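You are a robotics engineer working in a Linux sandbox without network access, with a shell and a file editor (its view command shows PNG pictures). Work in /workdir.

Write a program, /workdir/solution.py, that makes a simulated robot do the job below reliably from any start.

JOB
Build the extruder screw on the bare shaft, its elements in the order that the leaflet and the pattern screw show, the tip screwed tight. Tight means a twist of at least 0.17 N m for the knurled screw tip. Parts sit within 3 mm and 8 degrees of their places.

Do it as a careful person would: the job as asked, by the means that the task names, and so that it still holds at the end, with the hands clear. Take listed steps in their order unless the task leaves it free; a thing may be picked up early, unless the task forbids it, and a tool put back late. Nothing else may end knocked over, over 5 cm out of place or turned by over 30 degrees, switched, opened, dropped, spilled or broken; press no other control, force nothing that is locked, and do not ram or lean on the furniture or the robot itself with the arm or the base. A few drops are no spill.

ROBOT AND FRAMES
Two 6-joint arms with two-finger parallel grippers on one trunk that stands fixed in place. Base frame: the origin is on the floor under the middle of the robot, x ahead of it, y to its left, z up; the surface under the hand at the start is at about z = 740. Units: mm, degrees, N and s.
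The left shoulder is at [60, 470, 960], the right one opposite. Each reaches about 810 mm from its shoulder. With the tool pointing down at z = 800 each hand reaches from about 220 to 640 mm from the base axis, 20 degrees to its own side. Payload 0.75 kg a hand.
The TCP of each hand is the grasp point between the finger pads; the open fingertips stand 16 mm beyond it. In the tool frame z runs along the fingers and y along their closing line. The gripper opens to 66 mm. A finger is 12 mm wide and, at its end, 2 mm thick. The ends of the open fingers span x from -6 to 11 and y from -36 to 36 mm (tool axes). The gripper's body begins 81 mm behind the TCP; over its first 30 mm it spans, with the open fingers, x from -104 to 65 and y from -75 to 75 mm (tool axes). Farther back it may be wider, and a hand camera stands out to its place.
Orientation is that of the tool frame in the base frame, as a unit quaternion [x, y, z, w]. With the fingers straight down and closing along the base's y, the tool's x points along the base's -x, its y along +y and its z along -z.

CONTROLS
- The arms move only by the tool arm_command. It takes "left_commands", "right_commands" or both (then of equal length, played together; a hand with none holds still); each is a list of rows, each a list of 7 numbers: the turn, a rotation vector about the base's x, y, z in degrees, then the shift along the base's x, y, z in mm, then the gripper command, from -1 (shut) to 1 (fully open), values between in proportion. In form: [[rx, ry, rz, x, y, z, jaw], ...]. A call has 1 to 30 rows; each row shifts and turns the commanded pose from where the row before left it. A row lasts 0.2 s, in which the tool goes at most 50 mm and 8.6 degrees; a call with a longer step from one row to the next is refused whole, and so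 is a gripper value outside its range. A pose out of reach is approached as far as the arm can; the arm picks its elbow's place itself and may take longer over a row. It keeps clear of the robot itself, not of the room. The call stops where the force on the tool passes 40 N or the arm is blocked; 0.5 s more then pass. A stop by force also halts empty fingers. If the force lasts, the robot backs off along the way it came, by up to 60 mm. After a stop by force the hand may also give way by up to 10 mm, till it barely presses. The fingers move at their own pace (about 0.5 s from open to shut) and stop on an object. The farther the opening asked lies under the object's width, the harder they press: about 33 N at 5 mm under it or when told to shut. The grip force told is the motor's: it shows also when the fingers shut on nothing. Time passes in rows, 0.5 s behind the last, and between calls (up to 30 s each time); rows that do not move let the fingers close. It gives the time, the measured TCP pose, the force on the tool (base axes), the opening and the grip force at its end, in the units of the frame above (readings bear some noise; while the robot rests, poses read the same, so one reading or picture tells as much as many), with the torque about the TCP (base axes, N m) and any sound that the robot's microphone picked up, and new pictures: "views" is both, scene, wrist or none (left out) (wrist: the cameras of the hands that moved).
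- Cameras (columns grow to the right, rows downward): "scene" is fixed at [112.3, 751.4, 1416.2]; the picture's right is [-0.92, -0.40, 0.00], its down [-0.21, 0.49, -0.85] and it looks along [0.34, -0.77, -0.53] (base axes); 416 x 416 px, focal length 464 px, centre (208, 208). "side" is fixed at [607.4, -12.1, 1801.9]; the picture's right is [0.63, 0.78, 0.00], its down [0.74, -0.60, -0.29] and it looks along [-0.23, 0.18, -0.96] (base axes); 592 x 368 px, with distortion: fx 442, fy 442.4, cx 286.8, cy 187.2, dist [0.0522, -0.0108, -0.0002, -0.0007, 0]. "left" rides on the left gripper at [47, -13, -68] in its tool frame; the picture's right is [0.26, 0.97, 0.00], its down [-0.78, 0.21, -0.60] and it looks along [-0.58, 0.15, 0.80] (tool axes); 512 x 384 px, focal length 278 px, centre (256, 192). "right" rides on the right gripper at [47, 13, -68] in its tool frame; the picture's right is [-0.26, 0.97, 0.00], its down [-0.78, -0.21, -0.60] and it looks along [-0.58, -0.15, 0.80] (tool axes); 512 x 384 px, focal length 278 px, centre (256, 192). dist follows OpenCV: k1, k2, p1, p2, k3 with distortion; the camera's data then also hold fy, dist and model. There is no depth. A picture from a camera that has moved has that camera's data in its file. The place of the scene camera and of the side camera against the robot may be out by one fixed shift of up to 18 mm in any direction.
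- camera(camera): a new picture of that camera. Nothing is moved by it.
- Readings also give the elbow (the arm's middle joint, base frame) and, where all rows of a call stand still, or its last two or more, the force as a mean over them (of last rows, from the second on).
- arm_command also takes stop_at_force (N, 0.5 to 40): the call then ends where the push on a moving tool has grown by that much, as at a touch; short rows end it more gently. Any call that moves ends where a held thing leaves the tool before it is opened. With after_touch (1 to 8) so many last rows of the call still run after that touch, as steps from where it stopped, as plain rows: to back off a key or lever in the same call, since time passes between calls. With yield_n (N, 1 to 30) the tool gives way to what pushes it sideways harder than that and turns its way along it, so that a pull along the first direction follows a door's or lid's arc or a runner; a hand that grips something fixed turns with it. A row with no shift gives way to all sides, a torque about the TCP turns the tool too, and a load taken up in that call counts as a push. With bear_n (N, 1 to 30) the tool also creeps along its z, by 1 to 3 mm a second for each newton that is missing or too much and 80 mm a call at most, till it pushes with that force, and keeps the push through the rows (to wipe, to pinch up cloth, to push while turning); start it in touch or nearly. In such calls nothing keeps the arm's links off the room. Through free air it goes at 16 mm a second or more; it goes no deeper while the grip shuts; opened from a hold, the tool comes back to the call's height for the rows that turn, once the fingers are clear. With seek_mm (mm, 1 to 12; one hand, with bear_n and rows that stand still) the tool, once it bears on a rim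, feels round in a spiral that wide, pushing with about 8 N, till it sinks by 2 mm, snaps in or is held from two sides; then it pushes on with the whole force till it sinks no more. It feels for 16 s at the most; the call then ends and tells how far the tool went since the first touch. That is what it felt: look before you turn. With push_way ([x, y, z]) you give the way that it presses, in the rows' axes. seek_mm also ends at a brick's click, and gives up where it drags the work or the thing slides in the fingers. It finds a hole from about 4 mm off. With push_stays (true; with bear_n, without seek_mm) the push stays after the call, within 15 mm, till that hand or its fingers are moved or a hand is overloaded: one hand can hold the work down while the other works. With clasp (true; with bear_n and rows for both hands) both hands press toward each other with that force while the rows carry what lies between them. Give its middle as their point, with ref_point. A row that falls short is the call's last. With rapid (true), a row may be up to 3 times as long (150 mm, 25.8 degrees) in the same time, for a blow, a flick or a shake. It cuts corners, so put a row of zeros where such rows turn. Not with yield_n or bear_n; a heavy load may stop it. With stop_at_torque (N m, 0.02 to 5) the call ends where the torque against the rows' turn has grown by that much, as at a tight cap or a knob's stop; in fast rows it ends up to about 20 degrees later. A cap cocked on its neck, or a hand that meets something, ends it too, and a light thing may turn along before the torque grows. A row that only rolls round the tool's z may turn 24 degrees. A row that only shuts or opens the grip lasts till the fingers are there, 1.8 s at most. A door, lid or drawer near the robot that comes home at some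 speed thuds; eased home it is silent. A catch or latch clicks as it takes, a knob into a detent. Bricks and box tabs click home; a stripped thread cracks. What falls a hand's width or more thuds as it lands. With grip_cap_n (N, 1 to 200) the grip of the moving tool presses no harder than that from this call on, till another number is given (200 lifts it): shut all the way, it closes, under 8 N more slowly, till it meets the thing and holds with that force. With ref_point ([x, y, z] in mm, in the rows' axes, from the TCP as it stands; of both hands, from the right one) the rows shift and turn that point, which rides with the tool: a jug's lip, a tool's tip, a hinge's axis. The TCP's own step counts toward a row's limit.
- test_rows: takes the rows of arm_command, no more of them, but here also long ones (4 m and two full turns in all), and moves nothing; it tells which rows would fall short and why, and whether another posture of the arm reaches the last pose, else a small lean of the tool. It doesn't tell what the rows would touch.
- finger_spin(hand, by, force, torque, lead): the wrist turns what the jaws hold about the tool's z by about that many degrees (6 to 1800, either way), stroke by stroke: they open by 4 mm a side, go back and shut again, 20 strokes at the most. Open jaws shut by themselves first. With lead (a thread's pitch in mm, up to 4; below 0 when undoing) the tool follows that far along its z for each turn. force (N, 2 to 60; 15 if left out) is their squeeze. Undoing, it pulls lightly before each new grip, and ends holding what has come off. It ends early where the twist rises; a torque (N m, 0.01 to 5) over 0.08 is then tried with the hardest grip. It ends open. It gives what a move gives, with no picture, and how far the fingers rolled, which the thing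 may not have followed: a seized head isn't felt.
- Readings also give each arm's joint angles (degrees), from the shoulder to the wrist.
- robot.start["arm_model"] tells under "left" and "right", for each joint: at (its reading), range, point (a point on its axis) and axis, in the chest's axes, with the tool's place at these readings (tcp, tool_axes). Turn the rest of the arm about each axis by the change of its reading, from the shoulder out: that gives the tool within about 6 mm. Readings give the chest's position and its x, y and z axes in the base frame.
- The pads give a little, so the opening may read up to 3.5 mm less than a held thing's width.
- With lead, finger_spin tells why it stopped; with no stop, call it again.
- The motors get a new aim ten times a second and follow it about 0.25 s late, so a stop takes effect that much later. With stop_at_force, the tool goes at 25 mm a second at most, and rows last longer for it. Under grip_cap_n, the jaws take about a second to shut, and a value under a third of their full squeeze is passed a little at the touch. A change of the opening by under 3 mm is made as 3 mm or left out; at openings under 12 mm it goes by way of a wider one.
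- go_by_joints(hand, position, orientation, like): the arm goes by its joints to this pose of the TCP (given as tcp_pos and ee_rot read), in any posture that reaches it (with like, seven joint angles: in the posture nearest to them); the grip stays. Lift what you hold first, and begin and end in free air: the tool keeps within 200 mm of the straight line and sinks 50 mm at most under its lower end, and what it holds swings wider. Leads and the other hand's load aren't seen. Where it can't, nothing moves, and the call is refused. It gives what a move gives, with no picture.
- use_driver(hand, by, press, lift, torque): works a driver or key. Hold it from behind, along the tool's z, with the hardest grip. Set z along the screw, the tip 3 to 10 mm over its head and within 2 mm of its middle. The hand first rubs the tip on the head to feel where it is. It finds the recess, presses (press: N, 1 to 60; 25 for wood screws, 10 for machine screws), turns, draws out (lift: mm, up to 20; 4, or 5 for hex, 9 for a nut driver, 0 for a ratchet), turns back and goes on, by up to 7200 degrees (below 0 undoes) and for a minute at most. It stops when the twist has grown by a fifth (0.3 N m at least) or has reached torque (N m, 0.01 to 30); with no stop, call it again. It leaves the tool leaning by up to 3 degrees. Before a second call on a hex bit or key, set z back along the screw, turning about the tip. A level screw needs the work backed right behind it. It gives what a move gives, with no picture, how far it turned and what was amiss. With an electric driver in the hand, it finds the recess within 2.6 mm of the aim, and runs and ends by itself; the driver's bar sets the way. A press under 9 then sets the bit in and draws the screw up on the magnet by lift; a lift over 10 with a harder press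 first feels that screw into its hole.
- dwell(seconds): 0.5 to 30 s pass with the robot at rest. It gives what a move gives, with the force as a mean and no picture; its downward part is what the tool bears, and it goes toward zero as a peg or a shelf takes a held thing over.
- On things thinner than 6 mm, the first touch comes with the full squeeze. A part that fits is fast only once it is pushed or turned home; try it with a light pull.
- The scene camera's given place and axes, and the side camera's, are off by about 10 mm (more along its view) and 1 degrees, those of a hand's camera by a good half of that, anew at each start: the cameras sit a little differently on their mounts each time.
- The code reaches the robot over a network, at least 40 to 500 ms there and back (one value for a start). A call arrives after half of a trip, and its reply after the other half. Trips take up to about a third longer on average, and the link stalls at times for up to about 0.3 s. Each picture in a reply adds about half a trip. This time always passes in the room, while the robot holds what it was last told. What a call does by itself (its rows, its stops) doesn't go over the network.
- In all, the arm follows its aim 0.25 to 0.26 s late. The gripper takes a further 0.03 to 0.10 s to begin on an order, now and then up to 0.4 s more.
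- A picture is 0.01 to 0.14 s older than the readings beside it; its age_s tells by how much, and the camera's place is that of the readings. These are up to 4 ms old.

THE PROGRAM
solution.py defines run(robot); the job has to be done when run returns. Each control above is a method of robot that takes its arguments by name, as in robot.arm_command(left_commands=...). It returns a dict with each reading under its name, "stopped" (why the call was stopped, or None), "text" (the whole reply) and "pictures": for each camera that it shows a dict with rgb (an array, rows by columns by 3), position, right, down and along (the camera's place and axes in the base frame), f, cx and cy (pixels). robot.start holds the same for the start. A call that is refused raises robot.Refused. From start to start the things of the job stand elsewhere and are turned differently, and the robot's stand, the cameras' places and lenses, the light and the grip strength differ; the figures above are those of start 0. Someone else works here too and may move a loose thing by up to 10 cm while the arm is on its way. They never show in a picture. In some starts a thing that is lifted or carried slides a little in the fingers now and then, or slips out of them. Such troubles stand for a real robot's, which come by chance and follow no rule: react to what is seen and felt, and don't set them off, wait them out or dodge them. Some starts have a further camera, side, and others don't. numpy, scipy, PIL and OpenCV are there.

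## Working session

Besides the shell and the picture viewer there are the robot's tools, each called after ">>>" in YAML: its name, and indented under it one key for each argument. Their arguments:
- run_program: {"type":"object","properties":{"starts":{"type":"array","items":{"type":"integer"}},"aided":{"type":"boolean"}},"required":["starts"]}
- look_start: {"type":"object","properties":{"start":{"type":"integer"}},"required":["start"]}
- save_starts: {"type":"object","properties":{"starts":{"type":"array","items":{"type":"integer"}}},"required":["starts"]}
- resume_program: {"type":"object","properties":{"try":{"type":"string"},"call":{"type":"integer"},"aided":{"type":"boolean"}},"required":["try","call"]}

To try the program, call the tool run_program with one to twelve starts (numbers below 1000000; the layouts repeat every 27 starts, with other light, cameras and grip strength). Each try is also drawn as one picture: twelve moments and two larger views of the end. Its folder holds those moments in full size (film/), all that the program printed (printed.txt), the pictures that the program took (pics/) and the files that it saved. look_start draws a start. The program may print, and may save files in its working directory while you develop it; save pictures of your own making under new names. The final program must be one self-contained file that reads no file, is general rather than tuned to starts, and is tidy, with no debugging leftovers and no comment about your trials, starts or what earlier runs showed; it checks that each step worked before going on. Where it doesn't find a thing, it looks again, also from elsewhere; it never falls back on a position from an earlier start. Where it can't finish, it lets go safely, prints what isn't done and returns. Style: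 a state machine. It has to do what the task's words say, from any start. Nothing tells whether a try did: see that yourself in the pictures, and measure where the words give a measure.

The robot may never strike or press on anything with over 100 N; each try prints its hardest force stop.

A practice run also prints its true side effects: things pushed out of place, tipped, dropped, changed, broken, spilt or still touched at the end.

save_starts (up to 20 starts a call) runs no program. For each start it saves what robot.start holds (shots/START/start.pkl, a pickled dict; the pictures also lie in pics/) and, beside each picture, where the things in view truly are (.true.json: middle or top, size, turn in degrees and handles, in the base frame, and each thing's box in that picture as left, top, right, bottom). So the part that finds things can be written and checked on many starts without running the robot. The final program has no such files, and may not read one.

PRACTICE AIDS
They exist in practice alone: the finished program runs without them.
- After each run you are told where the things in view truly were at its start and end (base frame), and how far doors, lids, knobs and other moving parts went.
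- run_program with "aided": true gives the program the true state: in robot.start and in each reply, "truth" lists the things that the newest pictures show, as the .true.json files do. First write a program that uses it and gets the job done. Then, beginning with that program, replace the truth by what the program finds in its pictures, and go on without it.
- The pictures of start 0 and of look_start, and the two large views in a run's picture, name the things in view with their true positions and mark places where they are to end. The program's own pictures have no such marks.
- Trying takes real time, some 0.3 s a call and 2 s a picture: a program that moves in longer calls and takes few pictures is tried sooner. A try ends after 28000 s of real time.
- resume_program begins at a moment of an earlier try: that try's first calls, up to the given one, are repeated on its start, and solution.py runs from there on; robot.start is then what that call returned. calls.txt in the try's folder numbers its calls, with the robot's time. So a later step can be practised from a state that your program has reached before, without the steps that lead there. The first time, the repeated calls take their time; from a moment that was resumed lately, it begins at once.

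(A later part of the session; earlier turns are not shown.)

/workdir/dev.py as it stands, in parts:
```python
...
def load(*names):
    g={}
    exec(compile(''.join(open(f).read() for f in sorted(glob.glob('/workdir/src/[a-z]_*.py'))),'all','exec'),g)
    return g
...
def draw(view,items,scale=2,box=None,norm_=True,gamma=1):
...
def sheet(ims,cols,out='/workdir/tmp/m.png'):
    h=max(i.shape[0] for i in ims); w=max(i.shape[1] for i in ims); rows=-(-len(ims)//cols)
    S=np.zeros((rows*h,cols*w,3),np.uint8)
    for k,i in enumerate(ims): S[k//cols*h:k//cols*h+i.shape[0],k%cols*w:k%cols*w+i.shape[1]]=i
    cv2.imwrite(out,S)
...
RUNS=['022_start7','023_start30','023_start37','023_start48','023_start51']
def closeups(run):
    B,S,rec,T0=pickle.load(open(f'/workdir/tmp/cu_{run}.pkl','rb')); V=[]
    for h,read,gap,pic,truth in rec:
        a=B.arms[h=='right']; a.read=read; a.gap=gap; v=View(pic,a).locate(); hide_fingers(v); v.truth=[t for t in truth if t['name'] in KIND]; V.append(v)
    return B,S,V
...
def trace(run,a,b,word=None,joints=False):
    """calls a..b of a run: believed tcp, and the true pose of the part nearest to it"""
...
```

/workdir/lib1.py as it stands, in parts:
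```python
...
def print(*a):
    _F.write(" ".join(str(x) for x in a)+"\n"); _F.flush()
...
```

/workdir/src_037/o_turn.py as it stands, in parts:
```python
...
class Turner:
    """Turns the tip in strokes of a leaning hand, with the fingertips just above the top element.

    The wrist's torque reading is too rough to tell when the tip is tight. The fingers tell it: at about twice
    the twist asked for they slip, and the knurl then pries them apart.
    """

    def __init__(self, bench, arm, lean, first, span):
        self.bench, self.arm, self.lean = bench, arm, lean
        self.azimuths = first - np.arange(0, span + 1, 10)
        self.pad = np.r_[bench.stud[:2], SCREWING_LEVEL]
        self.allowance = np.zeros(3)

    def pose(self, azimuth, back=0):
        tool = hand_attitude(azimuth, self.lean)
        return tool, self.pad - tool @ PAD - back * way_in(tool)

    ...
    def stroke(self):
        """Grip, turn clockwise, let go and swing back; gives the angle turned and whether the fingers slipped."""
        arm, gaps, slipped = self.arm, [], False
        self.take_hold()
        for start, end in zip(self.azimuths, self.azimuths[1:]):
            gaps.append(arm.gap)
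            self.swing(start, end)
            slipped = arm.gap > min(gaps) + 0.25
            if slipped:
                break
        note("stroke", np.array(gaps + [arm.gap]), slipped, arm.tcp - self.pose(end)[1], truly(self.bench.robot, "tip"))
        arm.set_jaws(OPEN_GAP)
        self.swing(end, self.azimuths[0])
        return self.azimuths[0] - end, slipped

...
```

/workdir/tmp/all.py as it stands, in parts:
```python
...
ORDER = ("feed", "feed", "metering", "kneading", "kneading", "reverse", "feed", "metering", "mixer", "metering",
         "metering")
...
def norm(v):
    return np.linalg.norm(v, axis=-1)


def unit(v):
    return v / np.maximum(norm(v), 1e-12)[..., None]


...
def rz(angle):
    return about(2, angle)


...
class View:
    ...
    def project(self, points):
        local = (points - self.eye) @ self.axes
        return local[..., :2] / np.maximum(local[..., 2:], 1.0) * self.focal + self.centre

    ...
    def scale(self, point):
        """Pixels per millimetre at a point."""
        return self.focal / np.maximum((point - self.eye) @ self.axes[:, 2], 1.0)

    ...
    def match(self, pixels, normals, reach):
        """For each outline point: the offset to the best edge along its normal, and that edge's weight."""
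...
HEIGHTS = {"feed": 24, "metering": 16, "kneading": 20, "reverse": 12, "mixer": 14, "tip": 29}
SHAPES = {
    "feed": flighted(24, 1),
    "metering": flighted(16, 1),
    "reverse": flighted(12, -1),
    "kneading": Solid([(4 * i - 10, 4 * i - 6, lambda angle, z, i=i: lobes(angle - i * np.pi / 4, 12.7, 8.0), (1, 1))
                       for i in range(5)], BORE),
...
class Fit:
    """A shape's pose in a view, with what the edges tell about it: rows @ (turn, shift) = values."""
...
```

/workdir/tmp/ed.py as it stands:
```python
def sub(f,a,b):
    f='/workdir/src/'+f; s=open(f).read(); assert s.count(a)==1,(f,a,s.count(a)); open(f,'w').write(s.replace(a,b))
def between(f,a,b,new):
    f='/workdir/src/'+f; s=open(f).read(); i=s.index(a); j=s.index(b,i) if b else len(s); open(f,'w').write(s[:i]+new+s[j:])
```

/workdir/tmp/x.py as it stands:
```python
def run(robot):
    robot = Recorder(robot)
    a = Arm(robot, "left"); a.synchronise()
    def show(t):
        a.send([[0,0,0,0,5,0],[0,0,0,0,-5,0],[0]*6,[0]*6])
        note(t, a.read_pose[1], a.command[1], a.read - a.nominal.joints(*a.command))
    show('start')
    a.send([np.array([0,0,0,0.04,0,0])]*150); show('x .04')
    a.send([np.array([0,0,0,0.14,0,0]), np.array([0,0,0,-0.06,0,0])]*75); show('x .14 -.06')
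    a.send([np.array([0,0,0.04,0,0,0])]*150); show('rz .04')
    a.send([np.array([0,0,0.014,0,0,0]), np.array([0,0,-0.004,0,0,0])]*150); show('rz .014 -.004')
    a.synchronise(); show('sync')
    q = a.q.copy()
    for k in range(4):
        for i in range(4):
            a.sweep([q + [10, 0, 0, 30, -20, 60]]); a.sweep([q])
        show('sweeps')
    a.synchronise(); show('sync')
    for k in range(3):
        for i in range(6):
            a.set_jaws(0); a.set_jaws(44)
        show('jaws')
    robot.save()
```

```bash
cd /workdir && n=$(grep -n "STATE tighten" runs/039_start20/out.txt | head -1 | cut -d: -f1); tail -n +$n runs/039_start20/out.txt | cut -c1-190 | sed -n 52,61p; cat > tmp/k.py <<'E'
from dev import *
st,log=pickle.load(open('runs/039_start20/log.pkl','rb'))
trace('039_start20',905,929)
trace('039_start20',940,960)
for i in (926,957,981): print(log[i][2]['text'][:400]); print(np.array(log[i][1]['left_commands']))
E
./py tmp/k.py | cut -c1-220
```

```text
stroke [23.4 23.4 23.4 23.4 23.4 23.4 23.4 23.4 23.4 23.4] False [-0.49 -0.79 -0.13] [([390.0, 100.0, 980.0], 0, 87.0)]
hold 0 [0.78 0.65 0.02] [0.8  0.16 0.32] 22.6
stroke [22.6 22.6 22.6 22.6 22.6 22.6 22.6 22.6 22.6 22.6] False [-0.12 -0.88  0.47] [([390.0, 100.0, 980.0], 0, -3.0)]
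hold 0 [ 0.45 -0.36  0.94] [ 0.53  0.38 -0.24] 23.4
stroke [23.4 23.4 23.4 23.4 23.4 23.2 22.6 23.2] True [-1.47 -0.61  0.56] [([390.0, 100.0, 980.0], 0, -45.0)]
hold 0 [-0.63  0.05 -0.78] [0.91 0.35 0.22] 23.2
stroke [23.2 23.2 22.6 22.2 22.6] True [ 6.62  1.03 -0.4 ] [([390.0, 100.0, 980.0], 0, -45.0)]
hold 0 [-0.26 -0.16  0.34] [1.07 0.45 0.02] 23.2
TROUBLE left arm: stopped in row 3 (left hand): the force on the tool passed its limit at 40 N (the readings are from after the stop); the commanded pose is now the measured one
STATE recover 927 87
906 7 l [388.32  96.4  986.81] az 20.1 lean 44.9 roll -0.2 23.4 [  5.4 -11.5   0.8] ('knur', [390.0, 100.0, 980.0], -32.0, 0) 
907 7 l [388.17  97.35 987.05] az 9.8 lean 44.8 roll -0.2 23.4 [  5.1 -10.    0.6] ('knur', [390.0, 100.0, 980.0], -43.0, 0) 
908 7 l [386.57  98.13 987.25] az -0.0 lean 44.9 roll -0.3 23.2 [ 3.5 -9.9 -0.2] ('knur', [390.0, 100.0, 980.0], -45.0, 0) 
909 7 l [385.08  99.48 987.37] az -9.8 lean 44.9 roll -0.5 22.6 [ 1.  -7.1  0.1] ('knur', [390.0, 100.0, 980.0], -45.0, 0) 
910 7 l [386.91 100.37 987.03] az -19.4 lean 45.2 roll -0.9 23.2 [ 5.2 -9.6  0. ] ('knur', [390.0, 100.0, 980.0], -45.0, 0) 
911 1 l [387.15 101.35 986.32] az -20.0 lean 44.9 roll -0.4 44.1 [ 2.4 -5.3 -2.5] ('knur', [390.0, 100.0, 980.0], -45.0, 0) 
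912 17 l [389.43  94.76 985.69] az 50.0 lean 44.7 roll -0.1 44.1 [-6.1 11.  -2.6] ('knur', [390.0, 100.0, 980.0], -45.0, 0) 
913 1 l [389.96  94.26 985.69] az 50.2 lean 44.8 roll -0.2 23.2 [-5.5 12.4  0.9] ('knur', [390.0, 100.0, 980.0], -45.0, 0) 
914 7 l [390.74  96.11 985.68] az 40.3 lean 44.6 roll -0.5 23.2 [  7.3 -13.7   0.6] ('knur', [390.0, 100.0, 980.0], -45.0, 0) 
915 7 l [391.91  97.5  985.68] az 30.3 lean 45.0 roll -0.2 22.6 [  8.3 -13.2   0. ] ('knur', [390.0, 100.0, 980.0], -45.0, 0) 
916 7 l [393.15  98.72 985.81] az 20.8 lean 45.0 roll -0.8 22.2 [  8.6 -14.   -0.6] ('knur', [390.0, 100.0, 980.0], -45.0, 0) 
917 7 l [394.74  99.1  986.07] az 11.1 lean 45.4 roll -1.0 22.6 [ 12.3 -16.9  -1.3] ('knur', [390.0, 100.0, 980.0], -45.0, 0) 
918 1 l [389.99  99.36 987.14] az 9.9 lean 44.9 roll -0.2 43.5 [ 2.8 -5.6 -2.6] ('knur', [390.0, 100.0, 980.0], -45.0, 0) 
919 12 l [389.8   94.55 986.81] az 50.1 lean 44.6 roll 0.2 43.5 [-6.  12.  -1.7] ('knur', [390.0, 100.0, 980.0], -45.0, 0) 
920 1 l [390.1   94.34 986.82] az 50.2 lean 44.5 roll 0.1 23.2 [-0.9  0.3  2.4] ('knur', [390.0, 100.0, 980.0], -45.0, 0) 
921 7 l [390.76  96.31 986.38] az 40.3 lean 44.7 roll -0.3 23.2 [  5.7 -13.1   0. ] ('knur', [390.0, 100.0, 980.0], -45.0, 0) 
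922 7 l [392.2   97.59 986.4 ] az 30.2 lean 45.0 roll -0.4 22.6 [  8.5 -13.6  -1.3] ('knur', [390.0, 100.0, 980.0], -45.0, 0) 
923 7 l [393.28  98.82 986.58] az 20.9 lean 45.2 roll -0.7 22.4 [  9.  -15.4  -2.4] ('knur', [390.0, 100.0, 980.0], -45.0, 0) 
924 7 l [395.04  99.17 986.53] az 10.9 lean 45.2 roll -1.1 22.4 [ 13.3 -17.1  -4.4] ('knur', [390.0, 100.0, 980.0], -45.0, 0) 
925 7 l [396.75  98.66 986.8 ] az 0.5 lean 45.5 roll -1.3 21.5 [ 18.2 -22.6  -6. ] ('knur', [390.0, 100.0, 980.0], -45.0, 0) 
926 7 l [398.48  98.25 986.79] az -9.0 lean 45.8 roll -1.6 21.3 [ 23.4 -26.9  -6.9] ('knur', [390.0, 100.0, 980.0], -45.0, 0) 
927 7 l [399.89  97.25 987.62] az -13.1 lean 45.8 roll -1.8 20.5 [ 3.5 -0.6  0. ] ('knur', [390.0, 100.0, 980.0], -45.0, 0) stopped in row 3 (left hand): the force on the tool passed its limit at 40 N (the readings are f
928 1 l [399.88  97.75 987.48] az -12.9 lean 45.8 roll -1.8 44.5 [ 2.3 -1.3 -0.4] ('knur', [390.0, 100.0, 980.0], -45.0, 0) 
929 5 l [ 384.05  100.5  1032.12] az -12.7 lean 46.6 roll -2.2 44.5 [ 0.9 -1.7 -4.9] ('knur', [390.0, 100.0, 980.0], -45.0, 0) 
941 11 l [389.93  94.57 986.3 ] az 50.2 lean 44.8 roll 0.4 44.5 [-5.3 12.5 -2.3] ('knur', [390.0, 100.0, 980.0], -45.0, 0) 
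942 1 l [390.32  94.27 986.2 ] az 50.1 lean 44.8 roll 0.2 23.2 [-2.6  5.9  0.1] ('knur', [390.0, 100.0, 980.0], -45.0, 0) 
943 7 l [389.08  94.29 985.99] az 40.3 lean 44.5 roll 0.0 23.2 [  5.4 -13.    0. ] ('knur', [390.0, 100.0, 980.0], -45.0, 0) 
944 7 l [386.6   94.04 985.92] az 30.2 lean 44.4 roll 0.2 22.8 [  3.  -10.6   0.3] ('knur', [390.0, 100.0, 980.0], -45.0, 0) 
945 7 l [385.65  95.04 986.14] az 20.9 lean 44.2 roll -0.2 23.0 [ 1.3 -8.1 -0.7] ('knur', [390.0, 100.0, 980.0], -45.0, 0) 
946 7 l [387.03  96.8  986.24] az 10.9 lean 44.3 roll -0.2 23.2 [ 1.4 -8.9 -1. ] ('knur', [390.0, 100.0, 980.0], -45.0, 0) 
947 1 l [389.03  96.35 987.28] az 10.2 lean 45.0 roll 0.1 44.3 [  3.9 -10.3   0.5] ('knur', [390.0, 100.0, 980.0], -45.0, 0) 
948 12 l [390.06  92.86 986.4 ] az 50.1 lean 44.9 roll 0.2 44.3 [-5.3 11.7 -2.1] ('knur', [390.0, 100.0, 980.0], -45.0, 0) 
949 1 l [389.25  92.87 985.99] az 50.2 lean 44.9 roll 0.3 23.2 [-3.6  7.1  0.5] ('knur', [390.0, 100.0, 980.0], -45.0, 0) 
950 7 l [388.31  93.81 985.87] az 40.3 lean 44.6 roll 0.2 23.2 [  4.1 -11.4   0.4] ('knur', [390.0, 100.0, 980.0], -45.0, 0) 
951 7 l [385.78  93.58 985.98] az 30.1 lean 44.8 roll 0.1 22.8 [ 3.3 -9.9 -0.8] ('knur', [390.0, 100.0, 980.0], -45.0, 0) 
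952 7 l [383.7   94.15 986.05] az 20.9 lean 44.2 roll -0.6 22.6 [ 0.4 -8.3 -0.6] ('knur', [390.0, 100.0, 980.0], -45.0, 0) 
953 7 l [380.91  95.63 986.13] az 10.3 lean 44.3 roll -0.3 22.6 [-2.7 -6.2 -0.4] ('knur', [390.0, 100.0, 980.0], -45.0, 0) 
954 7 l [379.02  97.7  985.94] az 0.5 lean 44.2 roll -0.3 21.9 [-6.7 -1.7  2.2] ('knur', [390.0, 100.0, 980.0], -45.0, 0) 
955 7 l [377.76 100.21 986.1 ] az -9.0 lean 43.8 roll -0.7 21.7 [-12.6   4.5   3.5] ('knur', [390.0, 100.0, 980.0], -45.0, 0) 
956 7 l [376.84 103.3  986.05] az -18.8 lean 43.3 roll -0.3 19.6 [-18.7  13.5   6. ] ('knur', [390.0, 100.0, 980.0], -45.0, 0) 
957 7 l [376.7  106.19 986.28] az -28.4 lean 43.2 roll -0.6 18.2 [-24.5  20.2   8.1] ('knur', [390.0, 100.0, 980.0], -45.0, 0) 
958 7 l [372.44 110.42 984.14] az -34.6 lean 42.1 roll 0.0 0.0 [-8.   9.5  0.4] ('knur', [390.0, 100.0, 980.0], -45.0, 0) stopped in row 3 (left hand): the force on the tool passed its limit at 49 N (the readings are fro
959 1 l [375.45 109.84 986.97] az -34.6 lean 43.0 roll 0.3 44.5 [-3.2  4.4  0.7] ('knur', [390.0, 100.0, 980.0], -45.0, 0) 
960 6 l [ 367.82  117.52 1030.08] az -34.5 lean 44.2 roll 0.4 44.5 [ 1.2 -1.3 -5.8] ('knur', [390.0, 100.0, 980.0], -45.0, 0) 
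clock: 1721.0
left_tcp_pos: [403.0, 100.7, 989.7]
left_ee_rot: [0.176, 0.901, -0.007, 0.397]
left_wrist_force: [3.5, -0.6, 0.0]
left_torque: [-0.15, -0.05, -0.11]
left_finger_gap: 20.5
left_grip_force: 22.1
left_joint angles: [59.4, 11.3, 0.0, 101.4, -50.7, 44.0, 67.8]
left_elbow: [119.9, 368.8, 1241.9]
right_tcp_pos: [302.2, -525.3, 1109.0]
right_ee_rot: [0.071, 0.996, -0.03, 0.048]
right_wrist_f
[[ 0.28  0.06 -5.04  0.1   0.4  -0.8  -1.  ]
 [ 0.29  0.09 -5.05  0.1   0.4  -0.8  -1.  ]
 [ 0.    0.    0.    0.    0.    0.   -1.  ]
 [ 0.    0.    0.    0.    0.    0.   -1.  ]
 [ 0.    0.    0.    0.    0.    0.   -1.  ]
 [ 0.    0.    0.    0.    0.    0.   -1.  ]
 [ 0.    0.    0.    0.    0.    0.   -1.  ]]
clock: 1777.1
left_tcp_pos: [374.1, 113.8, 982.2]
left_ee_rot: [0.357, 0.864, -0.058, 0.349]
left_wrist_force: [-8.0, 9.5, 0.4]
left_torque: [-0.1, 0.04, -0.02]
left_finger_gap: 0.0
left_grip_force: 17.3
left_joint angles: [54.8, 3.3, 0.0, 111.1, -31.0, 30.2, 32.0]
left_elbow: [104.0, 407.0, 1256.1]
right_tcp_pos: [302.1, -525.5, 1109.0]
right_ee_rot: [0.071, 0.996, -0.03, 0.048]
right_wrist_force
[[ 0.3   0.25 -5.19 -0.4   0.2  -1.2  -1.  ]
 [ 0.25  0.33 -5.28 -0.8  -0.1  -1.1  -1.  ]
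 [ 0.    0.    0.    0.    0.    0.   -1.  ]
 [ 0.    0.    0.    0.    0.    0.   -1.  ]
 [ 0.    0.    0.    0.    0.    0.   -1.  ]
 [ 0.    0.    0.    0.    0.    0.   -1.  ]
 [ 0.    0.    0.    0.    0.    0.   -1.  ]]
clock: 1818.2
left_tcp_pos: [374.8, 115.6, 980.5]
left_ee_rot: [0.356, 0.866, -0.054, 0.347]
left_wrist_force: [-6.3, 6.3, 2.9]
left_torque: [0.1, 0.13, 0.12]
left_finger_gap: 0.0
left_grip_force: 17.0
left_joint angles: [54.7, 3.5, 0.0, 111.1, -31.2, 30.5, 32.2]
left_elbow: [105.0, 406.1, 1256.0]
right_tcp_pos: [302.1, -525.5, 1109.0]
right_ee_rot: [0.071, 0.996, -0.03, 0.048]
right_wrist_force: 
[[ 0.27  0.28 -5.18 -0.5   0.2  -1.1  -1.  ]
 [ 0.22  0.36 -5.29 -0.8  -0.   -1.2  -1.  ]
 [ 0.    0.    0.    0.    0.    0.   -1.  ]
 [ 0.    0.    0.    0.    0.    0.   -1.  ]
 [ 0.    0.    0.    0.    0.    0.   -1.  ]
 [ 0.    0.    0.    0.    0.    0.   -1.  ]
 [ 0.    0.    0.    0.    0.    0.   -1.  ]]
```

```bash
cd /workdir && cat > tmp/k.py <<'E'
import glob,re,numpy as np
np.set_printoptions(precision=1,suppress=True,linewidth=200)
F=[]
for f in sorted(glob.glob('runs/03[6-9]_*/out.txt')):
    S=[]
    for l in open(f):
        m=re.match(r'stroke \[(.*?)\] (True|False) \[(.*?)\] \[\(\[(.*?)\], (\d+), (.*?)\)',l)
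        if m: S.append((np.array(m[1].split(),float),m[2]=='True',np.array(m[3].split(),float),float(m[6])))
    if not S: continue
    turned=[-((b[3]-a[3]+200)%360-200) for a,b in zip(S,S[1:])]
    k=[i for i,s in enumerate(S) if s[1]]
    free=[np.hypot(*s[2][:2]) for s in S[:k[0]]] if k else []
    print(f[5:-8],len(S),'free max %.1f'%max(free),'ptp %.1f'%max(np.ptp(s[0]) for s in S[:k[0]]),'| tail',' '.join('%s%d/%d:%.0f'%('S' if s[1] else 'f',t,10*len(s[0])-10,np.hypot(*s[2][:2])) for s,t in list(zip(S[1:],turned))[k[0]-2:]))
E
python tmp/k.py
```

```text
036_start14 28 free max 1.5 ptp 0.4 | tail f89/90:1 S20/30:1 S0/30:1 S0/30:1
036_start23 28 free max 1.2 ptp 0.3 | tail f92/90:0 S17/40:1 S0/40:0 S0/40:0
037_start15 28 free max 1.2 ptp 0.2 | tail f91/90:1 S28/70:1 S0/30:1 S0/30:0
037_start2 29 free max 1.0 ptp 0.4 | tail f94/90:1 S39/40:1 f89/90:0 f92/90:1 f89/90:0 f93/90:1 f90/90:0 f92/90:1 f92/90:1 f91/90:0 f89/90:1 f91/90:1 f91/90:1 f90/90:0 f91/90:0 f90/90:1 f86/90:1 S0/10:1 S0/10:0 S0/10:0
037_start4 28 free max 0.7 ptp 0.3 | tail f89/90:1 S43/80:0 S0/40:0 S0/10:0
038_start11 29 free max 1.1 ptp 0.3 | tail f89/90:1 S21/20:0 f88/90:1 f90/90:1 f89/90:1 f90/90:1 f91/90:1 f90/90:1 f90/90:1 f90/90:1 f90/90:1 f91/90:1 f90/90:0 f91/90:1 f90/90:0 f91/90:1 f88/90:0 f91/90:0 f89/90:1 f91/90:1 f89/90:1 f91/90:1 f88/90:0 S25/60:0 S0/20:1 S0/20:0
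038_start12 28 free max 2.0 ptp 0.2 | tail f91/90:1 S34/60:0 S0/20:0 S0/20:1
038_start13 28 free max 1.1 ptp 0.3 | tail f92/90:0 S23/40:0 S0/10:0 S0/10:0
038_start16 28 free max 1.7 ptp 0.6 | tail f89/90:1 S51/80:0 S0/10:0 S0/10:0
038_start17 28 free max 4.3 ptp 0.5 | tail f90/90:3 S63/90:4 S0/20:2 S0/20:1
038_start3 29 free max 1.1 ptp 0.3 | tail f91/90:1 S52/50:0 f90/90:1 f92/90:1 f72/90:1 S0/30:1 S0/30:1 S0/30:2
038_start5 28 free max 1.7 ptp 0.4 | tail f88/90:0 S37/70:1 S0/40:1 S0/40:1
038_start6 29 free max 1.4 ptp 0.2 | tail f90/90:1 S12/10:0 f91/90:0 f90/90:0 f91/90:1 f91/90:1 f91/90:1 f91/90:1 f91/90:0 f91/90:0 f89/90:1 f93/90:0 f89/90:0 S12/50:1 S0/10:0 S0/10:0
038_start9 29 free max 1.4 ptp 0.4 | tail f21/90:0 S0/30:0 S0/30:0 S0/30:1
039_start18 28 free max 1.5 ptp 0.2 | tail f91/90:1 S24/50:1 S0/20:1 S0/20:1
039_start19 27 free max 1.4 ptp 0.4 | tail f92/90:0 S19/20:0 f92/90:1 f90/90:0 f96/90:1 f91/90:1 f92/90:0 f89/90:1 f93/90:1 f91/90:0 f91/90:0 f91/90:1 S60/70:0 S0/10:0 S0/10:0
039_start20 31 free max 1.6 ptp 0.2 | tail f90/90:1 S42/70:2 S0/40:7 S0/40:1 S0/40:1 S0/70:1 S0/70:1
039_start21 28 free max 1.2 ptp 0.7 | tail f90/90:1 S23/60:0 S0/30:0 S0/30:0
039_start22 31 free max 1.2 ptp 0.3 | tail f81/80:0 S65/80:0 S0/10:1 S0/10:0
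039_start24 28 free max 1.3 ptp 0.4 | tail f90/90:1 S21/50:2 S0/20:1 S0/20:1
039_start25 28 free max 1.1 ptp 0.3 | tail f91/90:1 S26/60:0 S0/20:0 S0/20:1
039_start26 28 free max 2.3 ptp 0.5 | tail f91/90:0 S32/50:1 S0/10:0 S0/10:1
039_start8 28 free max 1.1 ptp 0.5 | tail f88/90:1 S50/60:0 S0/20:1 S0/20:1
```

```bash
cd /workdir/tmp && python - <<'E'
from ed import *
sub('o_turn.py','''            slipped = arm.gap > min(gaps) + 0.25
''','''            slipped = arm.gap > min(gaps) + 0.25 or norm((arm.tcp - self.pose(end)[1])[:2]) > 5.5
''')
sub('o_turn.py','''they slip, and the knurl then pries them apart.''','''they slip, and the knurl then pries them apart or rolls them off to the side.''')
E
cd ..; cat > tmp/k.py <<'E'
from dev import *
ims=[]
for run in RUNS:
    B,S,V=closeups(run)
    for v in V[-2:]:
        z=764; it=[]
        for k in ORDER:
            f=Fit(v,SHAPES[k],rz(90)@B.pattern.axes,np.r_[B.pattern.place[:2],z+HEIGHTS[k]/2]); z+=HEIGHTS[k]
        c=v.project(np.r_[B.pattern.place[:2],870]); s=v.scale(np.r_[B.pattern.place[:2],870]); print(run,s,unit(np.r_[B.pattern.place[:2],870]-v.eye))
        ims.append(draw(v,[],1.6,(c[0]-40,c[1]-160,c[0]+40,c[1]+160),norm_=False))
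sheet(ims,10)
E
./py tmp/k.py | cut -c1-220
```

```text
022_start7 1.22098465609209 [ 0.71  0.58 -0.4 ]
022_start7 1.2293987027908142 [ 0.33  0.85 -0.4 ]
023_start30 1.2269641351677374 [ 0.11  0.92 -0.38]
023_start30 1.2346583356525438 [ 0.55  0.73 -0.4 ]
023_start37 1.2224920770796424 [ 0.73 -0.54 -0.41]
023_start37 1.2378280525659167 [ 0.91 -0.1  -0.41]
023_start48 1.2248982146033 [ 0.11  0.91 -0.4 ]
023_start48 1.2249723893698579 [ 0.55  0.74 -0.4 ]
023_start51 1.2133690933319732 [ 0.35  0.86 -0.36]
023_start51 1.2375122916959007 [ 0.71  0.56 -0.42]
```

View /workdir/tmp/m.png

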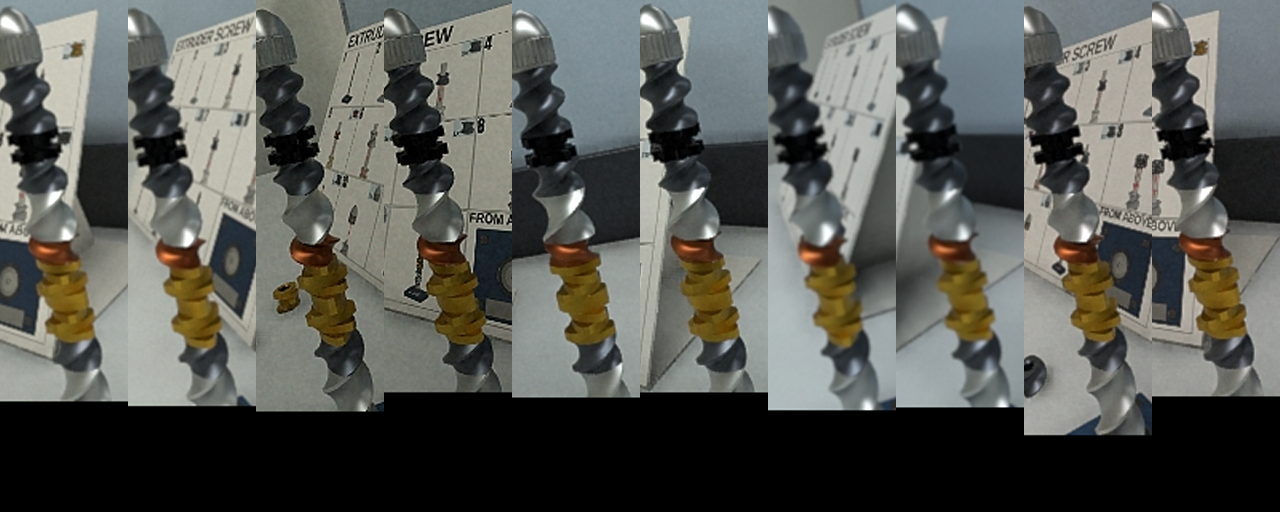

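```bash
cd /workdir; wc -l src/*.py; cat build.sh
```

```text
   154 src/a_geometry.py
    80 src/b_room.py
   238 src/c_arm.py
   112 src/d_view.py
    38 src/dev.py
    58 src/e_fingers.py
   206 src/f_shapes.py
    95 src/g_atlas.py
    54 src/h_station.py
   129 src/i_parts.py
   317 src/k_bench.py
   238 src/m_plan.py
    73 src/n_hand.py
    86 src/o_turn.py
   281 src/z_job.py
  2159 total
#!/bin/bash
# ./build.sh tmp/x.py : dev build ; ./build.sh : final build (note() lines are dropped)
cd /workdir; if [ -n "$1" ]; then cat src/[a-z]_*.py src/dev.py $1 > solution.py; else cat src/[a-z]_*.py | grep -v '^ *note(' > solution.py; fi; python -m py_compile solution.py
```

```bash
cd /workdir; cat src/z_job.py
```

```text
# ---------------------------------------------------------------- the job

class Job:
    """The state machine: each state is a method that does one step, checks it and returns the next state."""

    PATIENCE = 12

    def __init__(self, robot):
        self.robot = robot
        self.bench = Bench(robot)
        self.order = ORDER + ("tip",)
        self.planner = self.move = self.grip = None
        self.searches = self.failures = 0

    def run(self, state):
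        while state is not None:
            note("STATE", state.__name__, checkpoint(self, state), round(time.process_time()))
            self.bench.whim = max(self.failures + self.searches - 1, 0)
            try:
                state = state()
            except (Trouble, self.robot.Refused) as trouble:
                note("TROUBLE", trouble)
                print(f"{state.__name__}: {trouble}")
                self.failures += 1
                state = self.recover if self.failures < self.PATIENCE + 3 else self.give_up

    @property
    def wanted(self):
        return self.order[len(self.bench.stack)]

    def missing(self):
        kinds = list(self.order[len(self.bench.stack):])
        for part in self.bench.parts:
            if part.kind in kinds:
                kinds.remove(part.kind)
        return kinds

    def survey(self):
        bench = self.bench
        for arm in bench.arms:
            arm.synchronise()
        bench.find_station()
        note("station", bench.shaft.place, yaw_of(bench.shaft.axes), bench.pattern.place, bench.leaflet.place, yaw_of(bench.leaflet.axes))
        bench.cover(bench.shaft.place, SEARCH_RADIUS, 2, len(self.order))
        bench.spots = bench.unknown_spots(0.3)
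        return self.gather

    def gather(self):
        """Inspect the spots on the bench until all parts that are still needed are known."""
        bench = self.bench
        while bench.spots and self.missing():
            bench.spots.sort(key=lambda place: -norm(place - bench.busy.tcp))
            with contextlib.suppress(NoView):
                bench.inspect(bench.spots[-1])
            bench.spots.pop()
        at_hand = any(part.kind == self.wanted for part in bench.parts)
        return self.plan if at_hand and (self.searches or not self.missing()) else self.search

    def search(self):
        """Picture the bench afresh for parts that are missing; if that doesn't help, doubt the known ones too."""
        bench = self.bench
        self.searches += 1
        if self.searches > 6:
            print("Not found: " + ", ".join(self.missing()) + ".")
            return self.give_up
        if self.searches % 3 == 0:
            bench.parts = []
        bench.maps = []
        bench.cover(bench.shaft.place, SEARCH_RADIUS, 2, len(self.missing()) + self.searches - 1)
        bench.spots = bench.unknown_spots(0.2)
        return self.gather

    def plan(self):
        self.planner = Planner(self.bench)
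        self.move = move = self.planner.next_move([part for part in self.bench.parts if part.kind == self.wanted])
        note("move", move.arm.name, move.part.kind, move.part.place, move.tool[:, 2], move.rough, round(move.cost, 1), move.place)
        return self.pick

    def pick(self):
        """Close in on the part by two pictures, grip it and lift it."""
        bench, move, arm, part = self.bench, self.move, self.move.arm, self.move.part
        arm.set_jaws(OPEN_GAP)
        tool, tcp = move.grasp(part.axes, part.place)
        bench.travel(arm, arm.linkage.joints(tool, tcp - HOVER * move.way(tool)))
        for count, short in ((1, HOVER), (2, 16)):
            arm.settle(tool, tcp - short * move.way(tool), 2.5, 2)
            if not bench.sight_part(bench.picture(arm), part):
                bench.parts.remove(part)
                bench.spots = [part.place]
                raise Trouble(f"the {part.kind} is no longer where it was")
            axes, place = bench.atlas.seen_lately(part, count)
            tool, tcp = move.grasp(axes, place)
            arm.set_jaws(move.gap)
        arm.settle(tool, tcp, 1.0, 3, step=6)
        note("at grasp", arm.tcp - tcp, place - part.place, arm.reply[arm.name + "_wrist_force"])
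        arm.set_jaws(0)
        bench.parts.remove(part)
        self.grip = Grip(arm, part.kind, axes, place)
        self.grip.make_sure()
        arm.glide(tool, tcp - HOVER * move.way(tool), step=8, learn=False)
        self.grip.make_sure()
        note("lifted", arm.gap)
        return self.thread if move.place is None else self.set_down

    def set_down(self):
        bench, move, grip, arm, tool = self.bench, self.move, self.grip, self.grip.arm, self.move.attitude

        def resting():
            return np.r_[(move.place - tool @ grip.place)[:2], TABLE - 0.5 + grip.depth(tool)]

        bench.travel(arm, arm.linkage.joints(tool, resting() - HOVER * move.way(tool)))
        if not move.rough:
            grip.measure(bench.picture(arm))
        arm.settle(tool, resting() - 7 * move.way(tool), 1.5, 2, step=10)
        arm.glide(tool, resting(), step=2, learn=False)
        bench.spots = [np.r_[move.place[:2], TABLE + 10]]
        self.failures += 1
        self.let_go(HOVER)
        return self.gather

    def let_go(self, back):
        arm = self.bench.busy
        arm.set_jaws(OPEN_GAP)
        arm.load = self.grip = None
        tool, tcp = arm.pose
        arm.glide(tool, tcp - back * (self.move.way(tool) if self.move else way_in(tool)), step=12)

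    def upright(self, shaft_axes):
        """The held part's attitude for going on the shaft, near to the planned one."""
        axes = straightened(self.move.attitude @ self.grip.axes, UP)
        if self.grip.kind == "tip":
            return axes
        return rz(wrap(heading(shaft_axes[:, 1]) - yaw_of(axes), 180)) @ axes

    def sight_stud(self):
        """Picture the held part and the stud together, from two places."""
        bench, grip, arm = self.bench, self.grip, self.grip.arm
        tool = grip.tool_for(self.upright(bench.shaft.axes), bench.stud)[0]
        tcp = beside_stud(tool, bench.stud)
        bench.travel(arm, arm.linkage.joints(tool, tcp + 10 * UP))
        clearness = []
        for aside in (-12, 12):
            arm.settle(tool, tcp + aside * tool[:, 1], 3, 2)
            view = bench.picture(arm)
            clearness.append(grip.measure(view))
            seen = bench.sight_fixtures(view)
            note("stud", seen)
        bench.atlas.solve(1)
        axes, place = bench.atlas.seen_lately(bench.shaft, 2)
        note("shaft", bench.shaft.place, place - bench.shaft.place)
        axes, stud = self.upright(axes), place + (STUD_TOP - bench.shaft.place[2]) * UP
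        slack = arm.linkage.slack(arm.linkage.joints(*grip.tool_for(axes, stud + 5 * UP)))
        if max(clearness) < 0.42 - 0.04 * self.failures or norm(grip.place - grip.first_place) > 7 or slack < -5:
            grip.failures += 1
            raise Trouble(f"the {grip.kind} sits badly in the fingers")
        return axes, stud

    def lower(self, axes, foot):
        """Move the held part's underside to a point, or press toward it."""
        self.grip.arm.glide(*self.grip.tool_for(axes, foot), step=3, learn=False)
        note("lower", foot, self.grip.foot - foot, self.grip.arm.reply[self.grip.arm.name + "_wrist_force"])

    def feel_in(self, axes, rim, depth):
        """Sink the held part so deep past a rim: where it lands on it, rub it round in a widening spiral."""
        grip, arm, aim = self.grip, self.grip.arm, rim - (depth + 5) * UP
        arm.settle(*grip.tool_for(axes, rim + 5 * UP), 0.7, 4, step=10)
        note("hover", grip.foot - rim)
        self.lower(axes, aim)
        sunk = max(rim[2], grip.foot[2] - 0.4) - depth
        for start in range(0, 1800, 180):
            if grip.foot[2] < sunk:
                break
            angles = start + np.arange(0, 181, 30)
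            feet = aim + rz(angles)[..., 0] * (0.8 + angles[:, None] / 450)
            spins = rz((grip.kind != "tip") * np.minimum(angles / 90, 9) * np.sin(0.8 * angles * RAD))
            path = arm.linkage.joints(*grip.tool_for(spins @ axes, feet))
            arm.follow(path[1:], path[0], learn=False)
            note("spiral", start, grip.foot - rim, arm.reply[arm.name + "_wrist_force"])
        return grip.foot[2] < sunk and norm((grip.foot - rim)[:2]) < 7

    def start_thread(self, axes, stud):
        """Turn the tip into its thread and try it with a light pull."""
        grip, foot, axes = self.grip, self.grip.foot, rz(-12) @ axes
        self.lower(axes, foot - 3 * UP)
        foot = grip.foot
        self.lower(axes, foot + 8 * UP)
        if grip.foot[2] > foot[2] + 3 or norm((grip.foot - stud)[:2]) > 4.5:
            raise Trouble("the tip's thread doesn't take")

    def thread(self):
        """Put the held part on the shaft: the tip into its thread, an element on the flats, down which it slides."""
        axes, stud = self.sight_stud()
        if self.grip.kind == "tip":
            self.feel_in(axes, stud, 1.8)
            self.start_thread(axes, stud)
        elif self.feel_in(axes, stud, 4) and self.feel_in(axes, np.r_[stud[:2], FLATS_TOP], 4):
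            self.lower(axes, np.r_[stud[:2], max(LET_GO_LEVEL, self.bench.stack_top)])
        else:
            raise Trouble(f"the {self.grip.kind} doesn't go on the shaft")
        self.let_go(max(STUD_TOP + 12 - self.grip.foot[2], 40))
        return self.check

    def check(self):
        """See that the part has come to rest on the stack."""
        bench, kind, sights = self.bench, self.wanted, []
        place = np.r_[bench.stud[:2], bench.stack_top + HEIGHTS[kind] / 2 + 5.5 * (kind == "tip")]
        for _ in range(3):
            view = bench.look_at(place, (170, 220, 280), 55, unlike=sights, leans=(5, 20, 35, 50))
            sights.append(unit(place - view.eye))
            fit = Fit(view, SHAPES[kind], rz(90) @ bench.shaft.axes, place).search(2, level=False)
            fit.refine([0.5, 0.5, 3, 1, 1, 1])
            note("check", kind, round(fit.score, 2), fit.place - place)
            if fit.score > 0.3:
                bench.stack.append(kind)
                self.searches = self.failures = 0
                return self.tighten if kind == "tip" else self.gather
        raise Trouble(f"the {kind} is not on the stack")

    def tighten(self):
        """Turn the tip until the fingers have slipped on it in three strokes running, and see that it is seated."""
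        turner = Turner(self.bench, *self.planner.strokes())
        note("strokes", turner.arm.name, turner.lean, turner.azimuths)
        turner.approach()
        turned = slips = 0
        while slips < 3:
            angle, slipped = turner.stroke()
            turned, slips = turned + angle, (slips + 1) * slipped
            if turned > 9 * 360:
                raise Trouble("the tip doesn't get tight")
        gap = turner.sight()
        if gap is not None and gap > 0.9:
            raise Trouble("the tip is not seated")
        turner.leave()
        return self.finish

    def finish(self):
        for arm in self.bench.arms:
            self.bench.park(arm)
        print("The screw is built and its tip is tight.")

    def recover(self):
        """Get the hand clear, then try again with what it holds or look for what it has lost."""
        bench, grip, arm = self.bench, self.grip, self.bench.busy
        at_shaft = grip is not None and norm((grip.foot - bench.stud)[:2]) < 15
        if grip is not None and grip.holds:
            tool, tcp = arm.pose
            arm.glide(tool, tcp + max(at_shaft * (STUD_TOP + 12 - grip.foot[2]), 12) * UP, step=4, learn=False)
            arm.synchronise()
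            grip.failures += 1
            if self.move.place is None and grip.failures < 2 and self.failures < self.PATIENCE:
                return self.thread
            self.move.turn_back()
            return self.set_down
        if grip is not None and not at_shaft:
            bench.spots = [np.r_[grip.foot[:2], TABLE + 10]]
        if arm is not None:
            self.let_go(40 * (grip is not None or arm.clearance(bench.room(), arm.q)[0] < 20))
            arm.synchronise()
        if self.failures >= self.PATIENCE:
            return self.give_up
        if bench.leaflet is None:
            return self.survey
        return self.check if at_shaft else self.tighten if "tip" in bench.stack else self.gather

    def give_up(self):
        """Let go, get the hands clear if that can be done, and tell what is left to do."""
        left = [f"fit the {kind}" for kind in self.order[len(self.bench.stack):]] + ["tighten the tip"]
        print("Not done: " + ", ".join(left) + ".")
        try:
            for arm in self.bench.arms:
                arm.set_jaws(OPEN_GAP)
                self.bench.park(arm)
        except (Trouble, self.robot.Refused) as trouble:
            print(f"The hands are not parked: {trouble}")


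def run(robot):
    job = Job(robot)
    job.run(job.survey)
```

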